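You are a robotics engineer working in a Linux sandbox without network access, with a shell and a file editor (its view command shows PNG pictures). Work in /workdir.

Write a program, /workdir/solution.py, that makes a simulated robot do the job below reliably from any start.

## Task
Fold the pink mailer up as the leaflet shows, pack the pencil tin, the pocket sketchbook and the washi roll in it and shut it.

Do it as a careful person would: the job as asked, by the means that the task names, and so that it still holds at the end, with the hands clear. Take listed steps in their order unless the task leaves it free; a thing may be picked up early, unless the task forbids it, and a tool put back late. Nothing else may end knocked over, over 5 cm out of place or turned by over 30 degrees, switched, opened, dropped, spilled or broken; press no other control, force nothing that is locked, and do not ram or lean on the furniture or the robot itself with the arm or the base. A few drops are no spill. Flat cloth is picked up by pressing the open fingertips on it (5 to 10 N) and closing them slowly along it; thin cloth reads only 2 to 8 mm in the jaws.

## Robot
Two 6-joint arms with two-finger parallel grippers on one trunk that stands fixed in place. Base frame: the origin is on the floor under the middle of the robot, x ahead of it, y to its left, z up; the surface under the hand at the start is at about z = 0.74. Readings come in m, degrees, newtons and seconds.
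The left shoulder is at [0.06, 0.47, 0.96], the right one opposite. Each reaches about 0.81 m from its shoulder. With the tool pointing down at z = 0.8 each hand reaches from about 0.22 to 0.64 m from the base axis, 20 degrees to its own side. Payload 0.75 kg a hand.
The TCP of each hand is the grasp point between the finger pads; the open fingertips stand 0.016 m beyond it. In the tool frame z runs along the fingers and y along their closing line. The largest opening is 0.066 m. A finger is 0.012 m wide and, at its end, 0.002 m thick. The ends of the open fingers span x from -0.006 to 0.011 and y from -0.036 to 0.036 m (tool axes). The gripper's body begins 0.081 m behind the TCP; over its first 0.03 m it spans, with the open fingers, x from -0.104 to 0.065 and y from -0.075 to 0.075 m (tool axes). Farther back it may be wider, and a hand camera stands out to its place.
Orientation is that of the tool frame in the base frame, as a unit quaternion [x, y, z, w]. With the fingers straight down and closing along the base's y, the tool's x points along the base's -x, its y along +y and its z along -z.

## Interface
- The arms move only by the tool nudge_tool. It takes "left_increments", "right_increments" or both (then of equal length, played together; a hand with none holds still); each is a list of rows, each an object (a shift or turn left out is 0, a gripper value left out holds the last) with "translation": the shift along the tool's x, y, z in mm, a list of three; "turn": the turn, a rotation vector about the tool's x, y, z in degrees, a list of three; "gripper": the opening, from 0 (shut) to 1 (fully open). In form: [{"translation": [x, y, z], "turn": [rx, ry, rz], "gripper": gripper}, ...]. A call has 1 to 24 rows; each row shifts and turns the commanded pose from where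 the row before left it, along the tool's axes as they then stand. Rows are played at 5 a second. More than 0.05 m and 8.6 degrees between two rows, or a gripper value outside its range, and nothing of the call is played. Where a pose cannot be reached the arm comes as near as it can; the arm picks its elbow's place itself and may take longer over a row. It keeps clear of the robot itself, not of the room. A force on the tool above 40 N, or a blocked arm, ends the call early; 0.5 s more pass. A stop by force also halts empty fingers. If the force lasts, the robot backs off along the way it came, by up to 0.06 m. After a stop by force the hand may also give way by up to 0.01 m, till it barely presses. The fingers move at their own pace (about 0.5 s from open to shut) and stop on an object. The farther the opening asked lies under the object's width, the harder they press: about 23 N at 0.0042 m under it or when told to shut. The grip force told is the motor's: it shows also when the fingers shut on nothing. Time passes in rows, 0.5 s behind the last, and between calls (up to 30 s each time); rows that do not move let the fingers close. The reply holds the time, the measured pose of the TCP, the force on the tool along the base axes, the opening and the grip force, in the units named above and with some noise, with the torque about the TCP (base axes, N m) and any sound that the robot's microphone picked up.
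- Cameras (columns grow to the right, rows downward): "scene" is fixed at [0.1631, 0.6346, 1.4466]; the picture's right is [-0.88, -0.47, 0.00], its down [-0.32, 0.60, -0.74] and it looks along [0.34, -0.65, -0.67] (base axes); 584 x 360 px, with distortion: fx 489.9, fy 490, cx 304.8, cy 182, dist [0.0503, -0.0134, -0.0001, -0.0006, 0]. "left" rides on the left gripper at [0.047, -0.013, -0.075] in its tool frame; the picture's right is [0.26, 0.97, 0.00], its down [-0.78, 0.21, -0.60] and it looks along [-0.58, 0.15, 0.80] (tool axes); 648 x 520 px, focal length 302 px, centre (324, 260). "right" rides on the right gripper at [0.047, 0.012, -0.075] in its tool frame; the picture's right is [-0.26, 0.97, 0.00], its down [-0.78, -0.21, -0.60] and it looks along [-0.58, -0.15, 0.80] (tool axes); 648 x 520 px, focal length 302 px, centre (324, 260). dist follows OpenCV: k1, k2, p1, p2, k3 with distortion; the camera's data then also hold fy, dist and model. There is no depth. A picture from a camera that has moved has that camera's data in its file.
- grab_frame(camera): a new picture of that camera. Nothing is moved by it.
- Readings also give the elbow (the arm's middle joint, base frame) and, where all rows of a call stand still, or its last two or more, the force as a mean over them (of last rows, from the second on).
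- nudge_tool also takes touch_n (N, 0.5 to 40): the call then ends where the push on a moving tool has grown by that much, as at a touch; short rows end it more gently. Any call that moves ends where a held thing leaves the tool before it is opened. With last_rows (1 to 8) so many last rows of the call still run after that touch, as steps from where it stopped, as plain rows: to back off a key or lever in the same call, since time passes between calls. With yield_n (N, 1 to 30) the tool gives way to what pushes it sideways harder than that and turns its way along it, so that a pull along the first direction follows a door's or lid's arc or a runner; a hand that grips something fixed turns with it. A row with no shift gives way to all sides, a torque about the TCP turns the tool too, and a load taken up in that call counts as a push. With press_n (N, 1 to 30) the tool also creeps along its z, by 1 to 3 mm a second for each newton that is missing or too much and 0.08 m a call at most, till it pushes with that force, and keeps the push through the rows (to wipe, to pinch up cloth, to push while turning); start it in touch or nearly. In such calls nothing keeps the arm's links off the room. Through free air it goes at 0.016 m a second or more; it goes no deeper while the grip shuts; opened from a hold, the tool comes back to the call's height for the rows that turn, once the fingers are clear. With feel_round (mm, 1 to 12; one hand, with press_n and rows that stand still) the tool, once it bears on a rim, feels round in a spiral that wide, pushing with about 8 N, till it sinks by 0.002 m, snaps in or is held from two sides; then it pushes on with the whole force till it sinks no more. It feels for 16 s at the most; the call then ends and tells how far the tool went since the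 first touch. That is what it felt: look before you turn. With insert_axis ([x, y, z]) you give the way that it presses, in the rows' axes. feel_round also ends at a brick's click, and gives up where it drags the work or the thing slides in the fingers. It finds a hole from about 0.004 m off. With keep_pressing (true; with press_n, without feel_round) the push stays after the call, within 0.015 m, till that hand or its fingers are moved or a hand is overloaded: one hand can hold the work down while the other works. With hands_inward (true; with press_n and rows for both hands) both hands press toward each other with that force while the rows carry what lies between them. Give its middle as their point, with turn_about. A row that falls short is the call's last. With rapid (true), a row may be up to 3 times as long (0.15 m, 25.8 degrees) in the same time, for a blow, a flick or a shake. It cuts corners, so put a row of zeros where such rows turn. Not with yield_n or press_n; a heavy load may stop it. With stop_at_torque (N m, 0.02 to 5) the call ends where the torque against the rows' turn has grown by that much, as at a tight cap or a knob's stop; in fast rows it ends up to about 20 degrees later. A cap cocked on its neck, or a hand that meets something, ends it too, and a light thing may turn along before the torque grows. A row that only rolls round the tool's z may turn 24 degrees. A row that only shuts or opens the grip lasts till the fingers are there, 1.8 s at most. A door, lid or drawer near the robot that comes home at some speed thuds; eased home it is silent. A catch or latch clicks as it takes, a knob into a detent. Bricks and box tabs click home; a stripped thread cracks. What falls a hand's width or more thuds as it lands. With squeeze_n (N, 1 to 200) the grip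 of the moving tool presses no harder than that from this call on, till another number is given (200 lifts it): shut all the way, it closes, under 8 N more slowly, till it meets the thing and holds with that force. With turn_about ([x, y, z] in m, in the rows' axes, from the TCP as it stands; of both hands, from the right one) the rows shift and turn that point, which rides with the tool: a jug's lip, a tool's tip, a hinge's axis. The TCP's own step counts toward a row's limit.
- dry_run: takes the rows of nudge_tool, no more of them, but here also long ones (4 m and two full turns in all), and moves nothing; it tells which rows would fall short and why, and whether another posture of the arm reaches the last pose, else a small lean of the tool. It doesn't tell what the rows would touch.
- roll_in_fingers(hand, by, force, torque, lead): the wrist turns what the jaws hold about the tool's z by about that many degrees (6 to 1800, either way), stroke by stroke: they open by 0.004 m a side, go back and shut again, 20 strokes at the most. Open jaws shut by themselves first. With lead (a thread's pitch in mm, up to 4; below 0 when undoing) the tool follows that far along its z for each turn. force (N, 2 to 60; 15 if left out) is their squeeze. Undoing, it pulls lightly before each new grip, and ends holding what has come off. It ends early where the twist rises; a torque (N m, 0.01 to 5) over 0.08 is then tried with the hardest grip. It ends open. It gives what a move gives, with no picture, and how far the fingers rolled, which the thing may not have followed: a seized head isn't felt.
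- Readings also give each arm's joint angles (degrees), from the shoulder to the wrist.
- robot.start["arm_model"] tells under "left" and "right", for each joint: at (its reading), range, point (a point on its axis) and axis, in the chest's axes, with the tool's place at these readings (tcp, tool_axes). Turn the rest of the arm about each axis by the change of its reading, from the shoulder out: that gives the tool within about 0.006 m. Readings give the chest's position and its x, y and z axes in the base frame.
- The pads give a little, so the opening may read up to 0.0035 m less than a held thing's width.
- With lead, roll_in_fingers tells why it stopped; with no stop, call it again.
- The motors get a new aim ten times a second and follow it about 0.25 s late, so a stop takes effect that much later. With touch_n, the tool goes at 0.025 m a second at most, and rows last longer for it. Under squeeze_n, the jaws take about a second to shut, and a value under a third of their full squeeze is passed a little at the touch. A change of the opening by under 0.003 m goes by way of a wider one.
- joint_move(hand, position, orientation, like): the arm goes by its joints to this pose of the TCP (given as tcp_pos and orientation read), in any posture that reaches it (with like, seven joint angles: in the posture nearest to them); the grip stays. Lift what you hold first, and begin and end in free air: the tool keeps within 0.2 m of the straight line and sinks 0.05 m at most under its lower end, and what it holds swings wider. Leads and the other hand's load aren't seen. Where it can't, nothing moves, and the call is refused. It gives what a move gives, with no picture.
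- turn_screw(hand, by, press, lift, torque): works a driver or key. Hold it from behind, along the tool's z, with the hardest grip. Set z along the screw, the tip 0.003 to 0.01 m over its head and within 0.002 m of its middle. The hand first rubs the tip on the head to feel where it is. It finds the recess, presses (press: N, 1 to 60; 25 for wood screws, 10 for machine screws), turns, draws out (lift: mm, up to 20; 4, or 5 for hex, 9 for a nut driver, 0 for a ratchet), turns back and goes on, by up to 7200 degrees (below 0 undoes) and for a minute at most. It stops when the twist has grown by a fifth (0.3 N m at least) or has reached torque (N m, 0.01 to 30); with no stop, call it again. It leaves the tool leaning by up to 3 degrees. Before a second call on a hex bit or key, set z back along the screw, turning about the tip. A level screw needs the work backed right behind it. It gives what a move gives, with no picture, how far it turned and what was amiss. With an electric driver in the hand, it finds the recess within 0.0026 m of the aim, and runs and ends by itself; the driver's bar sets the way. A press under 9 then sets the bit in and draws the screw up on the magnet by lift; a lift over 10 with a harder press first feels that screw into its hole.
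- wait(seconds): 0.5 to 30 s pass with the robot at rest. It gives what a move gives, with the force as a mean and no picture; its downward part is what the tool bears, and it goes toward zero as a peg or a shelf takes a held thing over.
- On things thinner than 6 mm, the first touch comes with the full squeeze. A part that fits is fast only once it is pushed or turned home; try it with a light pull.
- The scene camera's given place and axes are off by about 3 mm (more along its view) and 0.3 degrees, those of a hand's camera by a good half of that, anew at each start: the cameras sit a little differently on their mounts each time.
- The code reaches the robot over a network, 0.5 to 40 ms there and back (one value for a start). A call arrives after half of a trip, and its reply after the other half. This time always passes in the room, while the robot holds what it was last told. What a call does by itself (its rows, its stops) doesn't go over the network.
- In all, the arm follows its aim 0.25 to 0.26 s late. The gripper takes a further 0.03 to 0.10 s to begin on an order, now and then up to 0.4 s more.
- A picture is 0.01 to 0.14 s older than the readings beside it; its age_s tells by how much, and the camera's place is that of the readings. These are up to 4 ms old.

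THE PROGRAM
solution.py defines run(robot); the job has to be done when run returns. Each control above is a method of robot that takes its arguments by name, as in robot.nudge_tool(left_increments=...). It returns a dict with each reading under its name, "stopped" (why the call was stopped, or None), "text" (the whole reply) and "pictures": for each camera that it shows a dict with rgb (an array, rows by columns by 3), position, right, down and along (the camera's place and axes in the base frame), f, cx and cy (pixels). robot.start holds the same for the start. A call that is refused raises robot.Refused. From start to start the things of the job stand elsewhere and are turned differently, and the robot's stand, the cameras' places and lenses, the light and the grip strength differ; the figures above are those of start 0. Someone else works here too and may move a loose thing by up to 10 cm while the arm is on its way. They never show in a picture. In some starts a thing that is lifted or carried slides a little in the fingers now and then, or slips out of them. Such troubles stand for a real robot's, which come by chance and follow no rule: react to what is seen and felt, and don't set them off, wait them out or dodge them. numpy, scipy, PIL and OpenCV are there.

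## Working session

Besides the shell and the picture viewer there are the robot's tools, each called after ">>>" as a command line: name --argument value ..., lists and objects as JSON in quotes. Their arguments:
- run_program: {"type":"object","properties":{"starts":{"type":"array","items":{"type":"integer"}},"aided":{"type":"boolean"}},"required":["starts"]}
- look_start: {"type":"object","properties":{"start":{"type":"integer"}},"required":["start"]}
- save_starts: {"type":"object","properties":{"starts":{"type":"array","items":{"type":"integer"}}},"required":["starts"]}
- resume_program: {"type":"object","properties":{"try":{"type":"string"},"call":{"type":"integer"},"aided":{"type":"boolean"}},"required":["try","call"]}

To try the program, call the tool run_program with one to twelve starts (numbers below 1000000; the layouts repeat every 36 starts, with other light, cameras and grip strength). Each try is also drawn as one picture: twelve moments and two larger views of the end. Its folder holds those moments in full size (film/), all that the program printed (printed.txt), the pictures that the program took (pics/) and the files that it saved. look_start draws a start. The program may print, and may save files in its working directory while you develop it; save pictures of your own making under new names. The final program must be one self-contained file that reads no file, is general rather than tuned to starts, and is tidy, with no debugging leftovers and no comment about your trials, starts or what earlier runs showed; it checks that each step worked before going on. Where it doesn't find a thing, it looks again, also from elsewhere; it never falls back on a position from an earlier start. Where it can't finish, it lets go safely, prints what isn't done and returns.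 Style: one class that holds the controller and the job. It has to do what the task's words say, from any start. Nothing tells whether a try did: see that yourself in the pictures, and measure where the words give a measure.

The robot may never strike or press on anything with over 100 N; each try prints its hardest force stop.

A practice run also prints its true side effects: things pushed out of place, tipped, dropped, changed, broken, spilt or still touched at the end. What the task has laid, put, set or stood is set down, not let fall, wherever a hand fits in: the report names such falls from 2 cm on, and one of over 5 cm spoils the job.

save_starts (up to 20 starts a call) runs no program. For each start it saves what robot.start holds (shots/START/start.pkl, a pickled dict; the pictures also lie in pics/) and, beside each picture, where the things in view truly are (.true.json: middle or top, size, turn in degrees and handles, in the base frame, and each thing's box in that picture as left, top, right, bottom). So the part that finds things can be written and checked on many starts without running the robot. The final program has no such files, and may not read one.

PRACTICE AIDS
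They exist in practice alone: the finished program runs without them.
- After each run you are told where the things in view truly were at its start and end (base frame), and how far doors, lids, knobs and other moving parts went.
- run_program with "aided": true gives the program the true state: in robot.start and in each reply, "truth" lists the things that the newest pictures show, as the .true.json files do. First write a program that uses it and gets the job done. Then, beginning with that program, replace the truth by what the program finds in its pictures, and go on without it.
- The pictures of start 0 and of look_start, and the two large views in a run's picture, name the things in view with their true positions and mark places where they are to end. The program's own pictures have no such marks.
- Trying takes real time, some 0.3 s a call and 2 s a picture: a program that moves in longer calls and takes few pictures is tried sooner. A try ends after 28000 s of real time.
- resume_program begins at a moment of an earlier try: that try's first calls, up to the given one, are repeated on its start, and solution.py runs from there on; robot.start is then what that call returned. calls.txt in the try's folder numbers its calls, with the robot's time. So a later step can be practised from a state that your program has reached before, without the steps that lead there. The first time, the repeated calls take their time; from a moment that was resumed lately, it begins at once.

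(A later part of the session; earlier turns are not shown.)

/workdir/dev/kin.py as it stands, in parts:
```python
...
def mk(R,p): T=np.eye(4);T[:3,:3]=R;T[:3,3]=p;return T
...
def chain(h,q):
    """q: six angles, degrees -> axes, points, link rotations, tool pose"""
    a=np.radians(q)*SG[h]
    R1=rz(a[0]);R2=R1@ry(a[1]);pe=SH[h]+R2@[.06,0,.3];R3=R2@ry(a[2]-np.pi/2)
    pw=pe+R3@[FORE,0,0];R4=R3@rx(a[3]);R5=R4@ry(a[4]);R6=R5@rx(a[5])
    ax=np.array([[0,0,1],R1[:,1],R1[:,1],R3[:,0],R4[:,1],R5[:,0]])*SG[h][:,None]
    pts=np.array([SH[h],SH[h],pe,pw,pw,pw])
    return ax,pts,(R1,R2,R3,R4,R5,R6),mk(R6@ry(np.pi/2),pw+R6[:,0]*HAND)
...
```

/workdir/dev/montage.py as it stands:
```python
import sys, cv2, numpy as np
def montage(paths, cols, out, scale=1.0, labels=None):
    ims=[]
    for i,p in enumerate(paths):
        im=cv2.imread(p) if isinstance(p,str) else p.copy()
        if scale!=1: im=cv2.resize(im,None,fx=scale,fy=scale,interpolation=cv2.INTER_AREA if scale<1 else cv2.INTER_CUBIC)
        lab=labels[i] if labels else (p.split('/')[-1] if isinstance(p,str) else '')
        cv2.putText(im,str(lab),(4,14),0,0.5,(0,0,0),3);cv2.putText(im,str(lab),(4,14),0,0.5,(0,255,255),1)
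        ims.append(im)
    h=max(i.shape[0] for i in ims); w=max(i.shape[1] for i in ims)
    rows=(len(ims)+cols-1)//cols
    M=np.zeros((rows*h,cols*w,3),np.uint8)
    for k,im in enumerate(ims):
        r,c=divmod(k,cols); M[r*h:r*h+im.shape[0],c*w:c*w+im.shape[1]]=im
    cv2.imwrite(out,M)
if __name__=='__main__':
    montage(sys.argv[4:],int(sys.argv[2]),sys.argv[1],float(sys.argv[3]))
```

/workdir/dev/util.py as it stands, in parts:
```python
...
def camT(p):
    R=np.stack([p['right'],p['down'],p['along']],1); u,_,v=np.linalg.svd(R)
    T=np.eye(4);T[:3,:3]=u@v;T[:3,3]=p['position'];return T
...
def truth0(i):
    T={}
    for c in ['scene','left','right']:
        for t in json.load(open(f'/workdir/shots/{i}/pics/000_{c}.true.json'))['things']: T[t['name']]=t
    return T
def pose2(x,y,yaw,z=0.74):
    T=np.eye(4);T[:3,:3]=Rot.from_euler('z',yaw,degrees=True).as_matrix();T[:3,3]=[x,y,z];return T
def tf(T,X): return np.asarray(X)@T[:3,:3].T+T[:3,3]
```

>>> run_program --starts '[7,25,20]' --aided true

```text
start 7: the program ran to its end; ended at 222 s after 93 calls; force stops 1, the hardest at 40 N; side effects: none; picture: runs/004_start7/film.png
truly, at the start (base frame, m): pink mailer middle [0.356, -0.08, 0.741], turned -108.0 degrees; pencil tin middle [0.502, 0.269, 0.754], turned -90.0 degrees; pink mailer inside top [0.36, -0.081, 0.743], turned -108.0 degrees; pocket sketchbook middle [0.349, 0.282, 0.754], turned -11.0 degrees; washi roll middle [0.427, 0.276, 0.754], turned -95.0 degrees; pink mailer front wall middle [0.278, -0.054, 0.741], turned to 0.0 degrees (shut 90.0, open 0.0); pink mailer left outer wall middle [0.392, 0.03, 0.741], turned to -0.0 degrees (shut 90.0, open 0.0); pink mailer left front ear middle [0.31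, 0.043, 0.741], turned to -0.0 degrees (shut 90.0, open 0.0); pink mailer back wall middle [0.435, -0.105, 0.741], turned to -0.0 degrees (shut 90.0, open 0.0); pink mailer left wall top middle [0.402, 0.063, 0.741], turned to -0.0 degrees (shut 90.0, open 0.0); pink mailer left back ear middle [0.465, -0.007, 0.741], turned to 0.0 degrees (shut 90.0, open 0.0); pink mailer right front ear middle [0.247, -0.152, 0.741], turned to -0.0 degrees (shut 90.0, open 0.0); pink mailer right outer wall middle [0.321, -0.189, 0.741], turned to -0.0 degrees (shut 90.0, open 0.0); pink mailer left inner wall middle [0.413, 0.095, 0.741], turned to -0.0 degrees (shut 90.0, open 0.0); pink mailer right back ear middle [0.402, -0.202, 0.741], turned to 0.0 degrees (shut 90.0, open 0.0); pink mailer right wall top middle [0.31, -0.222, 0.741], turned to -0.0 degrees (shut 90.0, open 0.0)
truly, at the end (base frame, m): pink mailer middle [0.343, -0.075, 0.742], turned -111.0 degrees; pencil tin middle [0.502, 0.269, 0.754], turned -90.0 degrees; pink mailer inside top [0.347, -0.076, 0.743], turned -111.0 degrees; pocket sketchbook middle [0.349, 0.282, 0.754], turned -11.0 degrees; washi roll middle [0.427, 0.276, 0.754], turned -95.0 degrees; pink mailer left front ear middle [0.303, 0.05, 0.742], turned to 1.2 degrees (shut 90.0, open 0.0); pink mailer left wall top middle [0.396, 0.065, 0.742], turned to 0.0 degrees (shut 90.0, open 0.0); pink mailer left inner wall middle [0.408, 0.097, 0.742], turned to 0.0 degrees (shut 90.0, open 0.0); pink mailer left outer wall middle [0.384, 0.032, 0.742], turned to 0.1 degrees (shut 90.0, open 0.0); pink mailer front wall middle [0.266, -0.046, 0.742], turned to 0.0 degrees (shut 90.0, open 0.0); pink mailer left back ear middle [0.456,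 -0.008, 0.742], turned to 0.0 degrees (shut 90.0, open 0.0); pink mailer right lid wing middle [0.463, -0.222, 0.742], turned to 0.3 degrees (shut 90.0, open 0.0); pink mailer tuck flap middle [0.569, -0.161, 0.741], turned to 0.0 degrees (shut 90.0, open 0.0); order board middle [0.427, 0.276, 0.745], turned -95.0 degrees; pink mailer lid middle [0.497, -0.133, 0.742], turned to 0.0 degrees (shut 90.0, open 0.0); pink mailer back wall middle [0.421, -0.105, 0.742], turned to -0.1 degrees (shut 90.0, open 0.0)
truly, parts that move: pink mailer front wall turns from 90 (shut) to 0 (open) degrees: 0 at the start, 0 to 0.5 on the way, 0 at the end; pink mailer left outer wall turns from 90 (shut) to 0 (open) degrees: -0 at the start, -0.2 to 0.1 on the way, 0.1 at the end; pink mailer left front ear turns from 90 (shut) to 0 (open) degrees: -0 at the start, -0 to 1.2 on the way, 1.2 at the end; pink mailer back wall turns from 90 (shut) to 0 (open) degrees: -0 at the start, -0.1 to 0.1 on the way, -0.1 at the end; pink mailer left wall top turns from 90 (shut) to 0 (open) degrees: -0 at the start, -0 to -0 on the way, 0 at the end; pink mailer left back ear turns from 90 (shut) to 0 (open) degrees: 0 at the start, 0 to 0 on the way, 0 at the end; pink mailer right front ear turns from 90 (shut) to 0 (open) degrees: -0 at the start, -0 to 0.9 on the way, 0.9 at the end; pink mailer right outer wall turns from 90 (shut) to 0 (open) degrees: -0 at the start, -0.1 to 0.4 on the way, 0.1 at the end
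16    43.0838]
right 19 [  43.9   20.3  120.2 -175.5    6.5  104.5] [ -15.4871    7.8051   14.8055 -152.8801  -44.448    74.4112]
right 20 [  43.8   19.8  120.4 -174.6    6.7  102.9] [-18.1232  12.9954 -20.973  -97.3794 -20.0643  50.3862]
right 21 [  48.1   23.8  116.5 -150.5    7.    69.9] [-14.8902   9.696  -18.1655 -73.818  -19.2143  28.6981]
right 22 [ 48.3  32.3  98.3 -72.2  10.3  14.1] [ -5.6341  11.3147 -25.5418  -3.1764 -18.3388 -34.3312]
left 1 [34.  42.9 67.  46.  70.5 95.1] [-0.5299  0.183   0.3285 -0.6889  0.5246 -0.367 ]
left 2 [ 59.7  40.6  80.4  -7.9  34.4 149.3] [-0.2477  0.0152  0.2321 -0.0273  0.176  -0.4457]
left 3 [36.6 46.  41.4 36.2 86.9 75.2] [-0.3874  0.6875 -1.29   -0.4373  0.9678  0.7334]
left 4 [ 64.5  30.8  86.4 -13.7  47.5 -10.5] [-0.1303  1.6637 -0.2111 -0.4062  0.2816  0.4642]
left 5 [55.5 55.  45.4 21.8 72.2  3.4] [-0.1481  0.5717 -0.8311 -0.5193  0.7185  0.1205]
left 6 [ 76.4  45.8  57.3 -26.2  78.1  45.8] [-0.1819  1.1446  0.0191 -0.1471  0.3013 -0.4414]
left 7 [ 65.9  46.3  63.9 -20.3  67.5  -4.1] [-0.2162  0.0298 -0.3    -0.3612  0.316   0.0691]
left 8 [57.3 44.2 69.7  8.8 61.2 27.5] [-0.2128  1.9132 -0.7818 -0.5361  0.631   0.141 ]
left 9 [ 58.7  35.3  82.5   8.9  46.2 -41.4] [-0.2395  1.6925 -0.4647 -0.8212  0.5638  0.5494]
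left 10 [64.2 39.3 45.  -1.6 94.8 18.1] [ 0.0178  0.1098  0.3482 -0.4793 -0.1327  0.1512]
left 11 [47.4 16.9 99.9 37.9 30.8 94.4] [-0.1918  1.2496 -0.085  -0.5347 -0.0002  0.0525]
left 12 [ 47.6  21.   80.5  23.   51.8 117.5] [-0.2521 -0.0467  0.2849 -0.5225 -0.0576  0.1283]
left 13 [ 56.5  48.4  48.7   2.3  65.7 154.6] [-0.0509  0.0211  0.2865 -0.3138  0.2471  0.1884]
left 14 [ 46.2  39.8  66.   34.3  42.4 118.3] [-0.1775  2.0016 -0.8959 -1.1915  0.5794  0.8775]
left 15 [ 78.   25.8  88.  -24.3  41.9 128.1] [-0.1498  1.6064 -0.1972 -0.385   0.4175  0.3752]
left 16 [ 64.8  35.6  80.4  -6.6  28.2 145.7] [-0.2694  0.1075  0.456  -1.0672  0.3834  0.2952]
left 17 [44.9 54.8 36.4 27.4 73.1 87.1] [-0.4619  0.1703  0.2588 -0.5577  0.065   0.2332]
left 18 [ 65.6  44.7  47.9 -14.2  70.1 145.9] [-0.1297  0.4782 -0.5182 -0.096   0.5364 -0.4645]
left 19 [ 48.6  23.3  79.5  26.8  52.3 126.8] [-0.0653  1.6202 -0.373  -0.851   0.2207  0.6499]
left 20 [45.4 38.8 85.5 49.3 39.5 58.2] [-0.0024 -0.0189  0.1826 -0.0809 -0.0313  0.0237]
left 21 [61.5 25.7 98.2 -2.4 28.5 94.7] [-0.2207  1.3433 -0.1373 -1.047   0.4436  1.0473]
left 22 [ 45.4  49.   36.8  23.9  90.7 115.1] [-0.2956 -0.5008  1.0954 -0.5347 -0.4684 -0.074 ]

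start 25: the program ran to its end; ended at 129 s after 93 calls; force stops 0; side effects: none; picture: runs/004_start25/film.png
truly, at the start (base frame, m): pink mailer middle [0.337, -0.049, 0.741], turned -84.0 degrees; pencil tin middle [0.524, 0.239, 0.754], turned -85.0 degrees; pink mailer inside top [0.341, -0.049, 0.743], turned -84.0 degrees; pocket sketchbook middle [0.37, 0.239, 0.754], turned -6.0 degrees; washi roll middle [0.448, 0.239, 0.754], turned -90.0 degrees; pink mailer back wall middle [0.419, -0.041, 0.741], turned to -0.0 degrees (shut 90.0, open 0.0); pink mailer front wall middle [0.254, -0.058, 0.741], turned to 0.0 degrees (shut 90.0, open 0.0); pink mailer left outer wall middle [0.325, 0.065, 0.741], turned to -0.0 degrees (shut 90.0, open 0.0); pink mailer right outer wall middle [0.348, -0.164, 0.741], turned to -0.0 degrees (shut 90.0, open 0.0); pink mailer left back ear middle [0.408, 0.061, 0.741], turned to 0.0 degrees (shut 90.0, open 0.0); pink mailer right back ear middle [0.428, -0.143, 0.741], turned to 0.0 degrees (shut 90.0, open 0.0); pink mailer left front ear middle [0.245, 0.044, 0.741], turned to -0.0 degrees (shut 90.0, open 0.0); pink mailer right front ear middle [0.266, -0.16, 0.741], turned to -0.0 degrees (shut 90.0, open 0.0); order board middle [0.448, 0.239, 0.745], turned -90.0 degrees; pink mailer left wall top middle [0.322, 0.1, 0.741], turned to -0.0 degrees (shut 90.0, open 0.0); pink mailer lid middle [0.5, -0.033, 0.741], turned to -0.0 degrees (shut 90.0, open 0.0)
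truly, at the end (base frame, m): pink mailer middle [0.337, -0.049, 0.741], turned -84.0 degrees; pencil tin middle [0.524, 0.239, 0.754], turned -85.0 degrees; pink mailer inside top [0.341, -0.049, 0.743], turned -84.0 degrees; pocket sketchbook middle [0.37, 0.239, 0.754], turned -6.0 degrees; washi roll middle [0.448, 0.239, 0.754], turned -90.0 degrees; pink mailer left wall top middle [0.322, 0.1, 0.741], turned to -0.0 degrees (shut 90.0, open 0.0); pink mailer left inner wall middle [0.318, 0.133, 0.741], turned to -0.0 degrees (shut 90.0, open 0.0); pink mailer left outer wall middle [0.325, 0.065, 0.741], turned to -0.0 degrees (shut 90.0, open 0.0); pink mailer left back ear middle [0.408, 0.061, 0.741], turned to 0.0 degrees (shut 90.0, open 0.0); pink mailer left front ear middle [0.245, 0.044, 0.741], turned to -0.0 degrees (shut 90.0, open 0.0); pink mailer left lid wing middle [0.491, 0.061, 0.741], turned to 0.0 degrees (shut 90.0, open 0.0); pink mailer back wall middle [0.419, -0.041, 0.741], turned to -0.0 degrees (shut 90.0, open 0.0); order board middle [0.448, 0.239, 0.745], turned -90.0 degrees; pink mailer front wall middle [0.254, -0.058, 0.741], turned to 0.0 degrees (shut 90.0, open 0.0); pink mailer right inner wall middle [0.355, -0.232, 0.741], turned to -0.0 degrees (shut 90.0, open 0.0); pink mailer lid middle [0.5, -0.033, 0.741], turned to -0.0 degrees (shut 90.0, open 0.0)
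truly, parts that move: pink mailer back wall turns from 90 (shut) to 0 (open) degrees: -0 at the start, -0 to -0 on the way, -0 at the end; pink mailer front wall turns from 90 (shut) to 0 (open) degrees: 0 at the start, 0 to 0 on the way, 0 at the end; pink mailer left outer wall turns from 90 (shut) to 0 (open) degrees: -0 at the start, -0 to -0 on the way, -0 at the end; pink mailer right outer wall turns from 90 (shut) to 0 (open) degrees: -0 at the start, -0 to -0 on the way, -0 at the end; pink mailer left back ear turns from 90 (shut) to 0 (open) degrees: 0 at the start, 0 to 0 on the way, 0 at the end; pink mailer right back ear turns from 90 (shut) to 0 (open) degrees: 0 at the start, 0 to 0 on the way, 0 at the end; pink mailer left front ear turns from 90 (shut) to 0 (open) degrees: -0 at the start, -0 to -0 on the way, -0 at the end; pink mailer right front ear turns from 90 (shut) to 0 (open) degrees: -0 at the start, -0 to -0 on the way, -0 at the end
  0.3] [-0.0525  1.3696 -0.5597 -0.0868 -0.0171  0.5041]
right 19 [ 70.6  54.6  42.5 -18.2  98.4  16.5] [ 0.0545 -0.3724  0.3917  0.0801 -0.2067 -0.0628]
right 20 [ 58.5  -1.8 120.2 -16.2  46.   19.5] [ 0.2102  0.3046 -0.2112 -0.1455  0.535   0.2642]
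right 21 [ 65.   24.1  92.4 -20.   42.2  85.5] [-0.044  -0.4073  0.2695 -0.2078  0.2     0.2601]
right 22 [ 72.5  -4.8 125.6 -16.1  35.7 102.6] [-0.1593  0.4378 -0.3109 -0.6313  0.4981  0.5581]
left 1 [57.9 27.9 81.9 18.1 53.9 23.9] [-0.1332  0.3181 -0.2741 -0.8742  0.4561  0.0685]
left 2 [ 75.3  23.1  89.7 -23.   59.1  -7. ] [-0.1145  1.4088 -0.0561 -0.622   0.084   0.5726]
left 3 [ 30.8  40.6  56.5  26.1  97.7 -60.6] [ 0.0492 -0.0667 -0.2635 -0.4523 -0.0157  0.4458]
left 4 [37.5 45.7 84.4 64.  63.7 31.2] [-0.0591  1.7318 -1.2641 -0.8219  0.2944  0.0387]
left 5 [ 46.6  10.6 105.1  31.9  37.9  93.5] [ 0.0959  0.9193  0.0848  0.0762 -0.2594 -0.3306]
left 6 [50.9 29.2 95.8 18.6 32.3 18. ] [-0.1714 -0.0874 -0.0389 -0.6376  0.2322  0.6222]
left 7 [ 75.2  34.1  63.7 -19.9  89.1  34.5] [ 0.1745  0.1378  0.184  -0.6545 -0.0361  0.111 ]
left 8 [ 52.9  34.2  86.4  21.4  36.4 121.3] [-0.0081  1.5846 -0.8261 -0.8279  0.3976  0.1259]
left 9 [43.3 50.9 55.8 39.  75.9 92.1] [ 0.0275 -0.0371 -0.4794 -0.8449 -0.1366  0.5151]
left 10 [ 60.8  27.5  67.    9.1  74.9 105.8] [ 0.2095  1.8515 -0.0888 -0.2156 -0.1466 -0.0877]
left 11 [60.3 25.5 91.2  3.3 49.3 46.2] [ 0.0224  1.2223 -0.6012 -0.6111  0.2684  0.511 ]
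left 12 [ 62.7  51.2  57.5 -19.2  59.5 128.3] [-0.305  -0.2048  0.4443 -0.1974 -0.434  -0.1397]
left 13 [51.7 50.4 48.  10.9 74.3 79.5] [-0.1529 -0.5176  0.9006 -0.5353 -0.5943 -0.0149]
left 14 [ 57.4  16.8 114.2  40.4  25.7   8. ] [-0.2052  1.0969 -0.4743 -0.9669  0.0697  0.6207]
left 15 [ 75.3  51.4  58.  -29.4  83.5  -0.5] [-0.1797  0.3454 -0.3623 -0.4413  0.3641  0.0888]
left 16 [ 66.1  22.9 102.4  -9.4  28.   75.3] [-0.0592  1.4133 -0.5631 -0.8313  0.4918  0.1723]
left 17 [ 38.9  41.8  68.3  42.9  52.5 112.4] [-0.0737 -0.3397  0.3462 -0.4028 -0.0903 -0.2929]
left 18 [67.8 37.3 62.4  0.2 74.8 36.2] [ 0.0443  1.5592 -0.4817 -0.1944  0.1544  0.4528]
left 19 [ 63.1  35.3  91.2 -25.6  38.9 -16. ] [ 0.0135  1.2265 -0.2295 -0.6     0.3045  0.4032]
left 20 [ 45.1  41.8  68.   24.6  61.1 -22. ] [-0.1265  0.014  -0.3788 -0.7352  0.2682  0.1492]
left 21 [ 69.3  39.8  75.3 -14.2  55.2  70. ] [ 0.0196 -0.2523  0.5462 -1.0181 -0.2376  0.6086]
left 22 [35.1 40.3 64.  27.1 78.1  0.6] [-0.2201 -0.0546 -0.3053 -0.4639  0.1661  0.3165]

start 20: the program ran to its end; ended at 123 s after 93 calls; force stops 0; side effects: none; picture: runs/004_start20/film.png
truly, at the start (base frame, m): pink mailer middle [0.368, -0.08, 0.741], turned -75.0 degrees; pencil tin middle [0.601, 0.235, 0.754], turned -80.0 degrees; pink mailer inside top [0.371, -0.079, 0.743], turned -75.0 degrees; pocket sketchbook middle [0.447, 0.221, 0.754], turned -1.0 degrees; washi roll middle [0.525, 0.228, 0.754], turned -85.0 degrees; pink mailer right outer wall middle [0.398, -0.191, 0.741], turned to -0.0 degrees (shut 90.0, open 0.0); pink mailer back wall middle [0.448, -0.058, 0.741], turned to -0.0 degrees (shut 90.0, open 0.0); pink mailer right back ear middle [0.473, -0.158, 0.741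], turned to 0.0 degrees (shut 90.0, open 0.0); pink mailer front wall middle [0.288, -0.102, 0.741], turned to 0.0 degrees (shut 90.0, open 0.0); pink mailer right wall top middle [0.407, -0.225, 0.741], turned to -0.0 degrees (shut 90.0, open 0.0); pink mailer right front ear middle [0.316, -0.201, 0.741], turned to -0.0 degrees (shut 90.0, open 0.0); pink mailer right inner wall middle [0.416, -0.258, 0.741], turned to -0.0 degrees (shut 90.0, open 0.0); pink mailer lid middle [0.526, -0.037, 0.741], turned to -0.0 degrees (shut 90.0, open 0.0); pink mailer right lid wing middle [0.551, -0.129, 0.741], turned to 0.0 degrees (shut 90.0, open 0.0); pink mailer left back ear middle [0.419, 0.04, 0.741], turned to 0.0 degrees (shut 90.0, open 0.0); pink mailer left outer wall middle [0.337, 0.03, 0.741], turned to -0.0 degrees (shut 90.0, open 0.0)
truly, at the end (base frame, m): pink mailer middle [0.368, -0.08, 0.741], turned -75.0 degrees; pencil tin middle [0.601, 0.235, 0.754], turned -80.0 degrees; pink mailer inside top [0.371, -0.079, 0.743], turned -75.0 degrees; pocket sketchbook middle [0.447, 0.221, 0.754], turned -1.0 degrees; washi roll middle [0.525, 0.228, 0.754], turned -85.0 degrees; pink mailer left inner wall middle [0.319, 0.097, 0.741], turned to -0.0 degrees (shut 90.0, open 0.0); pink mailer left wall top middle [0.328, 0.064, 0.741], turned to -0.0 degrees (shut 90.0, open 0.0); pink mailer left outer wall middle [0.337, 0.03, 0.741], turned to -0.0 degrees (shut 90.0, open 0.0); pink mailer left back ear middle [0.419, 0.04, 0.741], turned to 0.0 degrees (shut 90.0, open 0.0); pink mailer left front ear middle [0.262, -0.003, 0.741], turned to -0.0 degrees (shut 90.0, open 0.0); pink mailer left lid wing middle [0.501, 0.055, 0.741], turned to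 0.0 degrees (shut 90.0, open 0.0); pink mailer right inner wall middle [0.416, -0.258, 0.741], turned to -0.0 degrees (shut 90.0, open 0.0); pink mailer back wall middle [0.448, -0.058, 0.741], turned to -0.0 degrees (shut 90.0, open 0.0); pink mailer front wall middle [0.288, -0.102, 0.741], turned to 0.0 degrees (shut 90.0, open 0.0); pink mailer right wall top middle [0.407, -0.225, 0.741], turned to -0.0 degrees (shut 90.0, open 0.0); pink mailer right front ear middle [0.316, -0.201, 0.741], turned to -0.0 degrees (shut 90.0, open 0.0)
truly, parts that move: pink mailer right outer wall turns from 90 (shut) to 0 (open) degrees: -0 at the start, -0 to -0 on the way, -0 at the end; pink mailer back wall turns from 90 (shut) to 0 (open) degrees: -0 at the start, -0 to -0 on the way, -0 at the end; pink mailer right back ear turns from 90 (shut) to 0 (open) degrees: 0 at the start, 0 to 0 on the way, 0 at the end; pink mailer front wall turns from 90 (shut) to 0 (open) degrees: 0 at the start, 0 to 0 on the way, 0 at the end; pink mailer right wall top turns from 90 (shut) to 0 (open) degrees: -0 at the start, -0 to -0 on the way, -0 at the end; pink mailer right front ear turns from 90 (shut) to 0 (open) degrees: -0 at the start, -0 to -0 on the way, -0 at the end; pink mailer right inner wall turns from 90 (shut) to 0 (open) degrees: -0 at the start, -0 to -0 on the way, -0 at the end; pink mailer lid turns from 90 (shut) to 0 (open) degrees: -0 at the start, -0 to -0 on the way, -0 at the end
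 49.2  58.6 -21.1  76.7 145.7] [ 0.3546 -0.5386  1.0887 -0.3976 -0.5079  0.1502]
right 19 [ 70.1  22.3 101.2 -38.5  34.1 148.4] [ 0.0741  0.9966 -0.1683 -0.8578  0.3256  0.8963]
right 20 [ 61.4  33.1  65.  -17.6  77.8 156.8] [ 0.2596 -0.7349  0.9812 -0.4147 -0.7394 -0.0035]
right 21 [ 47.9  54.4  36.3   9.5  79.9 139. ] [-0.1699 -0.0152 -0.6195 -0.2545  0.4665  0.135 ]
right 22 [ 52.6  -3.1 125.5  -3.2  28.1  71.9] [-0.1086  0.3507 -0.1351 -0.1626  0.1735 -0.0608]
left 1 [ 31.7  34.7  78.7  32.7  68.5 -32.2] [-0.2672 -0.1969  0.0829 -0.5602  0.0939  0.3247]
left 2 [41.3 45.3 63.  43.8 73.9 62.8] [ 0.0227  0.1275 -0.3698 -0.8579  0.4238  0.2072]
left 3 [50.5 39.9 67.5  5.7 56.9 14.4] [-0.1089  1.8783 -0.721  -0.445   0.3761  0.1748]
left 4 [47.9 38.  61.9 20.1 62.8 96.6] [ 0.1935  1.7565 -0.7995 -0.5021  0.4828 -0.0092]
left 5 [ 67.9  14.1 100.7  -8.6  54.7   3.2] [ 0.0835  1.3151 -0.1509 -0.9818  0.0021  0.7511]
left 6 [42.1 32.5 71.2 25.9 64.5 26.7] [ 0.0739  0.5262 -0.6453 -0.7664  0.2789  0.0842]
left 7 [37.2 47.  63.8 44.  68.1 34.6] [-0.0796 -0.3471  0.0419 -0.9622  0.3397  0.1104]
left 8 [47.4 33.9 74.8 22.1 65.7 18.9] [ 0.0845  1.7933 -1.0104 -0.5754  0.344   0.4797]
left 9 [ 40.7  52.6  30.7  32.2 102.9  42.4] [ 0.0729  0.6338 -1.41   -0.4916  0.608   0.2483]
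left 10 [ 37.1  47.4  54.   23.   76.3 -49.6] [ 0.0852  1.8041 -0.8039 -0.5311  0.2342  0.4244]
left 11 [ 43.3  28.1  97.8  31.5  42.7 -29.5] [-0.0741  1.408  -0.6349 -0.8837  0.4277 -0.1712]
left 12 [40.  22.1 97.8 40.8 39.9 48.1] [-0.1223  1.6384 -0.5427 -0.7417  0.3341  0.0622]
left 13 [ 46.8  53.1  36.1  26.5  90.  -29.6] [ 0.0887 -0.0354 -0.145  -0.4056  0.2251  0.527 ]
left 14 [ 66.2  39.   68.8 -16.2  56.8 -12.9] [ 0.1234  1.828  -0.9065 -0.4422  0.7234 -0.4718]
left 15 [52.2 38.8 81.4 25.3 53.2 21.9] [-0.1316  1.2989 -0.6271 -0.8043  0.3061  0.0737]
left 16 [47.  53.3 46.6 33.4 69.7 59.7] [-0.2188  0.5548 -1.0976 -0.8623  0.9847 -0.0571]
left 17 [54.8 32.1 77.3 18.9 59.2 49.3] [ 0.1281  1.3936 -0.2505 -0.7518 -0.1852  0.3955]
left 18 [ 47.1  46.9  43.2  15.   98.1 -23.1] [ 0.0215  0.4233 -0.8475 -0.4663  0.7541  0.3634]
left 19 [36.4 45.  72.2 39.8 58.3 34.5] [-0.2422  1.5691 -0.6422 -0.4463  0.3986 -0.4012]
left 20 [ 40.3  35.3  78.9  35.3  71.7 -13.7] [-0.2304  1.4593 -0.6538 -0.6913  0.0602  0.3567]
left 21 [ 83.   23.6  87.  -33.7  67.   20. ] [ 0.1063  0.1387  0.1713 -0.8499 -0.0242 -0.0435]
left 22 [46.4 45.1 69.2 35.4 39.7  2.4] [-0.2241  0.0882 -0.3502 -0.9374  0.5055  0.3086]
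```

```bash
cd /workdir; cat > dev/model.py <<'EOF'
import numpy as np, cv2
from scipy.spatial.transform import Rotation as Rot
from kin import mk
def ex(v): return Rot.from_rotvec(v).as_matrix()
def rv(R): return Rot.from_matrix(R).as_rotvec()
TH=3.0
def mirror(P): return [(-x,y) for x,y in P]
HALF=[(0,-104),(5,-105.4),(8.7,-109),(10,-114),(80,-114),(80,-112.5),(103,-111),(126,-96),(126,-58),(123,-54.5),
      None,(126,-53),(146.4,-53),(146.4,-48.5),(153,-48.5),(215,-46.5),(215,46.5),(153,48.5),(146.4,48.5),(146.4,53),(126,53),
      None,(123,54.5),(126,58),(126,96),(103,111),(84,112.5),None,(84,119),(97,127),(112,141),(126,159),(126,188),(72,208),(72,214.4),(67,214.4),(67,252),(64.6,261),(58,267.6),(49,270),(0,270)]
def samples(step=5):
    P=[];D=[]
    for a,b in zip(HALF[:-1],HALF[1:]):
        if a is None or b is None: continue
        a=np.array(a,float);b=np.array(b,float);L=np.linalg.norm(b-a)
        if L<8: continue
        n=int(max(1,(L-3)//step))
        for t in np.linspace(2.5/L,1-2.5/L,n) if n>1 else [.5]:
            p=a+(b-a)*t;d=(b-a)/L;nn=np.array([d[1],-d[0]])
            if p[0]>214 and abs(p[1])<11: continue
            P+= [p,p*[-1,1]];D+=[nn,nn*[-1,1]]
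    return np.array(P),np.array(D)
def pink(rgb):
    f=rgb.astype(np.float32)
    return (f[...,0]-f[...,1])/(f[...,0]+f[...,1]+30)
def pr(p,T,X):
    Y=(X-T[:3,3])@T[:3,:3]
    z=np.maximum(Y[...,2],1e-3)
    return np.stack([p['f']*Y[...,0]/z+p['cx'],p['f']*Y[...,1]/z+p['cy']],-1)
def samp(im,uv): return cv2.remap(im,(uv[...,0]-PO).astype(np.float32),(uv[...,1]-PO).astype(np.float32),cv2.INTER_LINEAR,borderMode=cv2.BORDER_CONSTANT,borderValue=np.nan)
PO=0.5
def fit_flat(p,T0,M,dbg=None,ranges=(30,20,12,6,4,3,3)):
    """camera pose T (world) from flat blank at M"""
    P,N=samples()
    f=p['rgb'].astype(np.float32); ch=f[...,0]-f[...,1]; lum=f.max(2)
    T=T0.copy()
    for R in ranges:
        camM=(T[:3,3]-M[:3,3])@M[:3,:3]*1000
        face=((camM[:2]-P)*N).sum(1)>0
        z=np.where(face,0.,TH)
        X=np.c_[P,z]/1000@M[:3,:3].T+M[:3,3]
        Tg=np.c_[-N[:,1],N[:,0],0*z]@M[:3,:3].T
        uv=pr(p,T,X);t=pr(p,T,X+Tg*1e-3)-uv;t/=np.linalg.norm(t,axis=1)[:,None]+1e-9
        n=np.c_[t[:,1],-t[:,0]];o=pr(p,T,X+np.c_[N,0*z]@M[:3,:3].T*1e-3)-uv;n*=np.sign((n*o).sum(1))[:,None]
        s=np.arange(-R-3,R+3.01,.5)
        G=uv[:,None]+n[:,None]*s[None,:,None]
        c=np.mean([samp(ch,G+t[:,None]*k) for k in(-1.5,0,1.5)],0);l=samp(lum,G)
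        g=(c[:,:-6]-c[:,6:]); lo=np.minimum(l[:,:-6],l[:,6:]); sc=s[3:-3]
        g=np.where(np.isfinite(g)&(lo>np.nanpercentile(lum,80)*0.3),g,0)
        k=(g*(1-.3*np.abs(sc)/R)).argmax(1);ii=np.arange(len(k))
        ref=np.percentile(g[ii,k],80);ok=(g[ii,k]>.5*ref)&(k>2)&(k<len(sc)-3)
        g1=np.nan_to_num(c[:,:-1]-c[:,1:]);s1=s[:-1]+.25
        w=np.clip(g1,0,None)**2*(np.abs(s1[None]-sc[k][:,None])<2)
        d=(w*s1).sum(1)/(w.sum(1)+1e-9)
        tgt=uv+n*d[:,None]
        for it in range(4):
            u=pr(p,T,X);r=((tgt-u)*n).sum(1)
            J=np.zeros((len(X),6))
            for j in range(6):
                e=np.zeros(6);e[j]=1e-5;T2=mk(ex(e[3:])@T[:3,:3],T[:3,3]+e[:3]);J[:,j]=((pr(p,T2,X)-u)*n).sum(1)/1e-5
            w=ok/(1+(r/max(R/6,.4))**2)**(1 if R>6 else 2)
            e0=np.r_[T0[:3,3]-T[:3,3],rv(T0[:3,:3]@T[:3,:3].T)];W=np.diag(1/np.r_[[.02]*3,[.06]*3]**2)*max(R/4,.5)**2
            H=J.T@(J*w[:,None])
            e=np.linalg.solve(H+W,J.T@(w*r)+W@e0)
            T=mk(ex(e[3:])@T[:3,:3],T[:3,3]+e[:3])
    inl=ok&(np.abs(r)<1)
    if dbg is not None:
        im=cv2.resize(p['rgb'][:,:,::-1],None,fx=2,fy=2)
        for a,b in zip(pr(p,T,X),inl):
            if np.abs(a).max()<2000: cv2.circle(im,tuple((a*2).astype(int)),2,(0,255,0) if b else (0,0,255),-1)
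        dbg.append(im)
    return T,dict(n=int(inl.sum()),ok=int(ok.sum()),rms=float(np.sqrt(np.mean(r[inl]**2))) if inl.any() else 9,H=H,r=r,inl=inl,okm=ok,P=P,N=N,tgt=tgt,z=z)
EOF
cat > dev/t1.py <<'EOF'
import sys; sys.path.insert(0,'/workdir/dev')
from util import *; from model import *; import pickle
from montage import montage
out={}
acc=None
s=4;xs=np.arange(-230,230,1/s);ys=np.arange(285,-130,-1/s)
X=np.stack(np.broadcast_arrays(xs[None]/1000,ys[:,None]/1000,0.003),-1)
for st in (25,20):
    L=pickle.load(open(f'runs/004_start{st}/log.pkl','rb'))
    m=truth0(st)['pink mailer'];M=pose2(*m['centre'][:2],m['yaw'])
    dbg=[]
    for r in L[1:]:
        T0=camT(r['pic']);T,i=fit_flat(r['pic'],T0,M,dbg)
        r['T']=T;r['info']=i
        if len(dbg)%3==0: print(r['cam'],i['n'],i['ok'],round(i['rms'],2),((T[:3,3]-T0[:3,3])*1000).round(1),np.degrees(rv(T[:3,:3]@T0[:3,:3].T)).round(2))
        if i['n']>80:
            uv=(pr(r['pic'],T,tf(M,X))-PO).astype(np.float32)
            im=cv2.remap(r['pic']['rgb'],uv[...,0],uv[...,1],cv2.INTER_CUBIC).astype(np.float32)
            w=cv2.erode((im.max(2)>60).astype(np.uint8),np.ones((15,15)))/np.linalg.norm(tf(M,X)-T[:3,3],axis=2)**6
            acc=np.dstack([im*w[...,None],w]) if acc is None else acc+np.dstack([im*w[...,None],w])
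    pickle.dump(L,open(f'runs/004_start{st}/fit.pkl','wb'))
    montage(dbg[::4],4,f'view/b{st}.png',0.37)
im=(acc[...,:3]/(acc[...,3:]+1e-9))[:,:,::-1].clip(0,255).astype(np.uint8).copy()
cv2.imwrite('view/rect.png',im)
for a,b in zip(HALF[:-1],HALF[1:]):
    if a and b:
        for sg in(1,-1): cv2.line(im,(int((a[0]*sg+230)*s),int((285-a[1])*s)),(int((b[0]*sg+230)*s),int((285-b[1])*s)),(255,255,0),1)
cv2.imwrite('view/a.png',im)
EOF
python3 dev/t1.py
```

```text
right 137 166 0.36 [-3.6  2.  -2.9] [ 0.47 -1.55  1.81]
right 92 104 0.25 [-1.1  2.7 -2.2] [ 0.12 -1.62  1.61]
right 133 142 0.27 [-5.1  6.4 -3. ] [-0.44 -1.73  1.49]
right 108 120 0.31 [-1.2  4.7 -5. ] [-0.44 -1.67  1.43]
right 139 150 0.29 [ 0.2  5.5 -3.8] [ 0.12 -1.77  1.21]
right 93 101 0.33 [ 0.3  3.7 -4.4] [ 0.42 -1.71  1.8 ]
right 101 111 0.25 [-2.8  5.5 -0.8] [ 0.06 -1.33  1.97]
left 154 186 0.42 [ 6.1  5.4 -0. ] [1.1  2.27 3.59]
left 119 142 0.34 [ 6.2  7.7 -3. ] [-0.8   3.68  1.71]
left 70 74 0.32 [ 0.5  2.1 -1.3] [1.01 1.96 1.6 ]
left 120 146 0.29 [6.7 5.1 2.5] [0.89 3.35 2.86]
left 167 184 0.31 [6.7 6.9 0.2] [-0.28  3.56  1.9 ]
left 152 198 0.44 [ 6.4  7.1 -0.7] [-0.75  3.63  1.05]
left 113 118 0.35 [4.4 6.3 0.6] [-0.19  3.28  1.75]
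right 181 206 0.36 [1.2 4.8 0.1] [ 0.74  0.27 -4.4 ]
right 132 148 0.29 [ 0.3  5.4 -0. ] [ 1.85  0.13 -3.46]
right 144 152 0.34 [-2.5  1.  -3.3] [ 3.03  0.06 -2.93]
right 66 75 0.37 [-1.1  1.1 -4. ] [ 3.08 -0.16 -2.37]
right 150 171 0.38 [ 0.9  1.8 -0.4] [ 1.34 -0.01 -3.44]
right 87 90 0.25 [-2.5  3.  -1.6] [ 2.07 -0.49 -2.84]
right 160 203 0.38 [ 1.9 -3.5  0.1] [ 1.95  0.57 -3.64]
left 146 177 0.36 [6.1 4.2 4.5] [-0.61  1.6  -0.11]
left 176 200 0.31 [ 4.9  9.8 -0.8] [0.12 1.48 0.96]
left 160 166 0.35 [4.9 5.7 3.1] [-0.29  1.84  0.23]
left 135 140 0.26 [5.3 4.1 1.3] [-0.73  1.99  0.51]
left 123 130 0.3 [6.9 9.2 0.1] [0.05 1.85 0.83]
left 161 204 0.37 [5.6 6.2 1.8] [-0.28  1.76  0.41]
left 155 171 0.35 [4.7 6.8 2.3] [-0.96  1.83  0.19]
```

View /workdir/view/a.png

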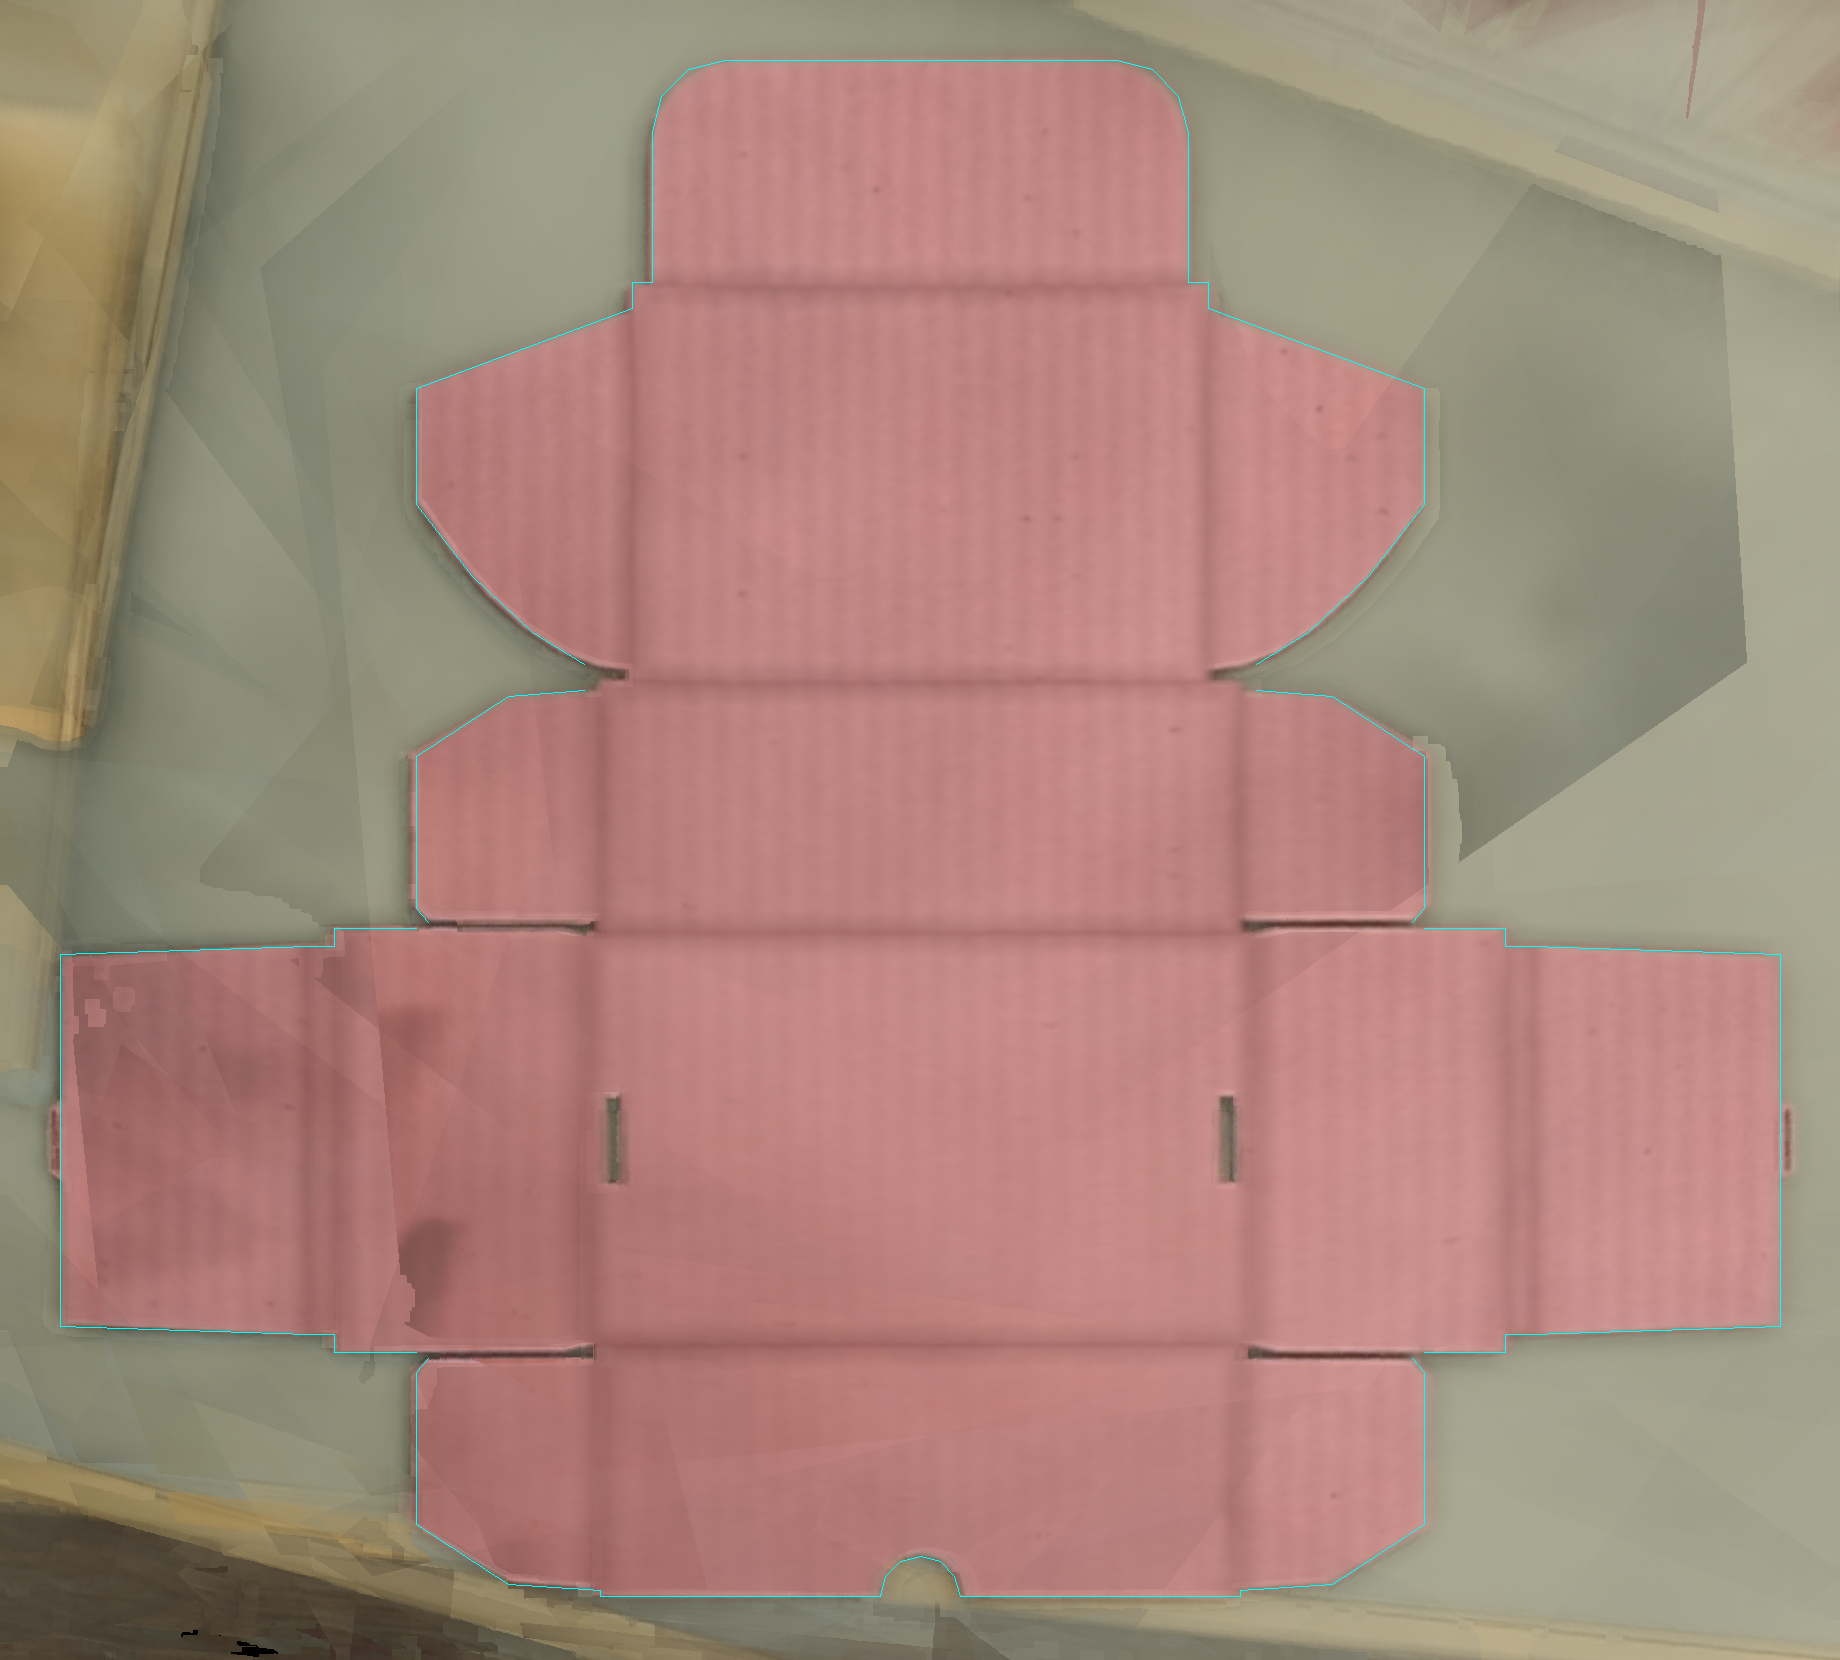

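```bash
cd /workdir; cat > dev/t2.py <<'EOF'
import sys; sys.path.insert(0,'/workdir/dev')
from util import *; from model import *; from kin import *; import pickle
from scipy.optimize import least_squares
def grav(h,q):
    ax,pts,Rs,T=chain(h,q)
    ms=[(1,.79,pts[1]+Rs[1]@[.0207,0,.2265]),(2,.32,pts[2]+Rs[2]@[.106,0,0]),(3,.41,pts[2]+Rs[3]@[.251,.0068,0]),(4,.115,pts[3]+Rs[4]@[.047,0,.01]),(5,.7,pts[3]+Rs[5]@[.10,0,.01])]
    t=np.zeros(6)
    for k,m,p in ms:
        t[:k+1]+=(np.cross(p-pts[:k+1],[0,0,-9.81*m])*ax[:k+1]).sum(1)
    return t
D=[]
for si,st in enumerate((25,20)):
    L=pickle.load(open(f'runs/004_start{st}/fit.pkl','rb'))
    m=truth0(st)['pink mailer'];M=pose2(*m['centre'][:2],m['yaw'])
    for r in L[1:]:
        h=r['cam'];o=r['o'];i=r['info']
        if i['n']<60 or i['n']<.7*i['ok']: continue
        Tr=mk(Rot.from_quat(o[h+'_orientation']).as_matrix(),o[h+'_tcp_pos'])
        q=six(o[h+'_joint angles'])
        D.append(dict(s=si,h=h,hi=int(h=='left'),q=q,Tcam=camT(r['pic']),Tr=Tr,T=r['T'],H=i['H'],M=M,tau=grav(h,q),qc=ik(h,r['cmd'][h]),f=o[h+'_force']))
print(len(D))
def model(x,d,mode):
    a=d['s']*2+d['hi'];p=x[a*24:a*24+24];b=x[96+d['s']*3:99+d['s']*3]
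    dq=p[:6].copy()
    if mode>=1: dq+=p[12:18]*d['tau']
    if mode>=2: dq+=p[18:24]*np.tanh(d['tau']/.05)
    T=fk(d['h'],d['q']+dq)@np.linalg.inv(fk(d['h'],d['q']))@d['Tcam']@mk(ex(np.radians(p[9:12])),p[6:9]/1000)
    Mt=d['M']@pose2(b[0]/1000,b[1]/1000,b[2],0)
    return d['M']@np.linalg.inv(Mt)@T
def res(x,mode,raw=False):
    out=[]
    for d in D:
        T=model(x,d,mode);e=np.r_[d['T'][:3,3]-T[:3,3],rv(d['T'][:3,:3]@T[:3,:3].T)]
        if raw: out.append(e*np.r_[[1000]*3,[57.3]*3]);continue
        C=np.linalg.inv(d['H'])*4+np.diag(np.r_[[.0003]*3,[.001]*3]**2)
        out.append(np.linalg.cholesky(np.linalg.inv(C)).T@e)
    if raw: return np.array(out)
    sig=np.r_[np.tile(np.r_[[3]*6,[2]*3,[.3]*3,[1]*6,[1]*6],4),[.4,.4,.3]*2]
    return np.r_[np.concatenate(out),x/sig]
if __name__=='__main__':
  for mode in(0,1,2):
    s=least_squares(res,np.zeros(102),args=(mode,),loss='soft_l1',max_nfev=12)
    e=res(s.x,mode,True);print(mode,s.cost,np.sqrt((e**2).mean(0)))
    print(s.x[:96].reshape(4,24).round(2)[:,:12+6*mode]);print(s.x[96:])
EOF
python3 dev/t2.py
```

```text
88
0 182.05575035341337 [1.2741 2.3722 1.205  0.3403 0.2488 0.2278]
[[ 0.91  0.38 -0.41 -1.13 -1.09 -0.91 -0.81  0.73  1.96 -0.06 -0.05 -0.03]
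 [-1.23  0.02  0.08  1.9   1.95  1.58  1.04  0.6   1.37  0.07 -0.05  0.15]
 [ 0.03  0.06 -0.03  1.07 -1.61  2.72 -1.11  0.68  1.92 -0.27  0.26 -0.48]
 [-1.22 -0.16  0.05  1.29  1.4   0.22  0.91 -0.92 -0.02 -0.08 -0.22 -0.18]]
[-0.5043 -0.0231  0.4541 -1.9022  2.2963  1.0978]
1 213.99838012603072 [1.4801 2.3459 1.3005 0.3505 0.291  0.2372]
[[ 0.87  0.48 -0.19 -1.14 -1.1  -0.59 -0.33  0.24  0.52 -0.22  0.02 -0.26 -0.    0.01 -0.08 -0.19  0.05 -0.04]
 [-1.19  0.23 -0.18  1.91  1.99  0.69  0.23  0.43  0.55 -0.05  0.49 -0.53 -0.   -0.    0.02 -0.27 -0.1  -0.04]
 [-0.03 -0.32 -0.04  1.13 -1.58  1.18 -0.09  0.27  0.27 -0.46 -0.66  0.83  0.    0.04  0.08  0.23 -0.09  0.  ]
 [-0.96 -0.14 -0.01  1.23  1.25  0.19  0.07 -0.17  0.05  0.06 -0.06 -0.27 -0.    0.    0.01 -0.27  0.05 -0.04]]
[-0.0638 -0.2708  0.3782 -0.1854  0.1988  0.9497]
2 222.29097508267296 [1.578  2.3538 1.3046 0.354  0.2957 0.2412]
[[ 0.85  0.27 -0.11 -1.13 -1.09 -0.5  -0.22  0.15  0.29 -0.24  0.03 -0.29 -0.    0.01 -0.08 -0.09 -0.03 -0.01 -0.    0.27 -0.11 -0.03  0.02 -0.16]
 [-1.21  0.13 -0.09  1.92  1.88  0.65  0.12  0.31  0.37 -0.04  0.5  -0.45  0.   -0.01  0.04 -0.18 -0.12 -0.01 -0.    0.13 -0.09 -0.04 -0.   -0.22]
 [-0.   -0.13  0.01  1.08 -1.59  1.14 -0.09  0.18  0.14 -0.44 -0.67  0.87 -0.    0.04  0.06  0.28 -0.07  0.    0.   -0.13  0.01 -0.02  0.01  0.02]
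 [-0.93 -0.09 -0.02  1.18  1.11  0.28  0.01 -0.04  0.04  0.09 -0.04 -0.32 -0.   -0.    0.06 -0.16 -0.03 -0.02 -0.   -0.09 -0.02 -0.06  0.01 -0.31]]
[-0.027  -0.1812  0.2982 -0.1247  0.1503  0.9895]
```

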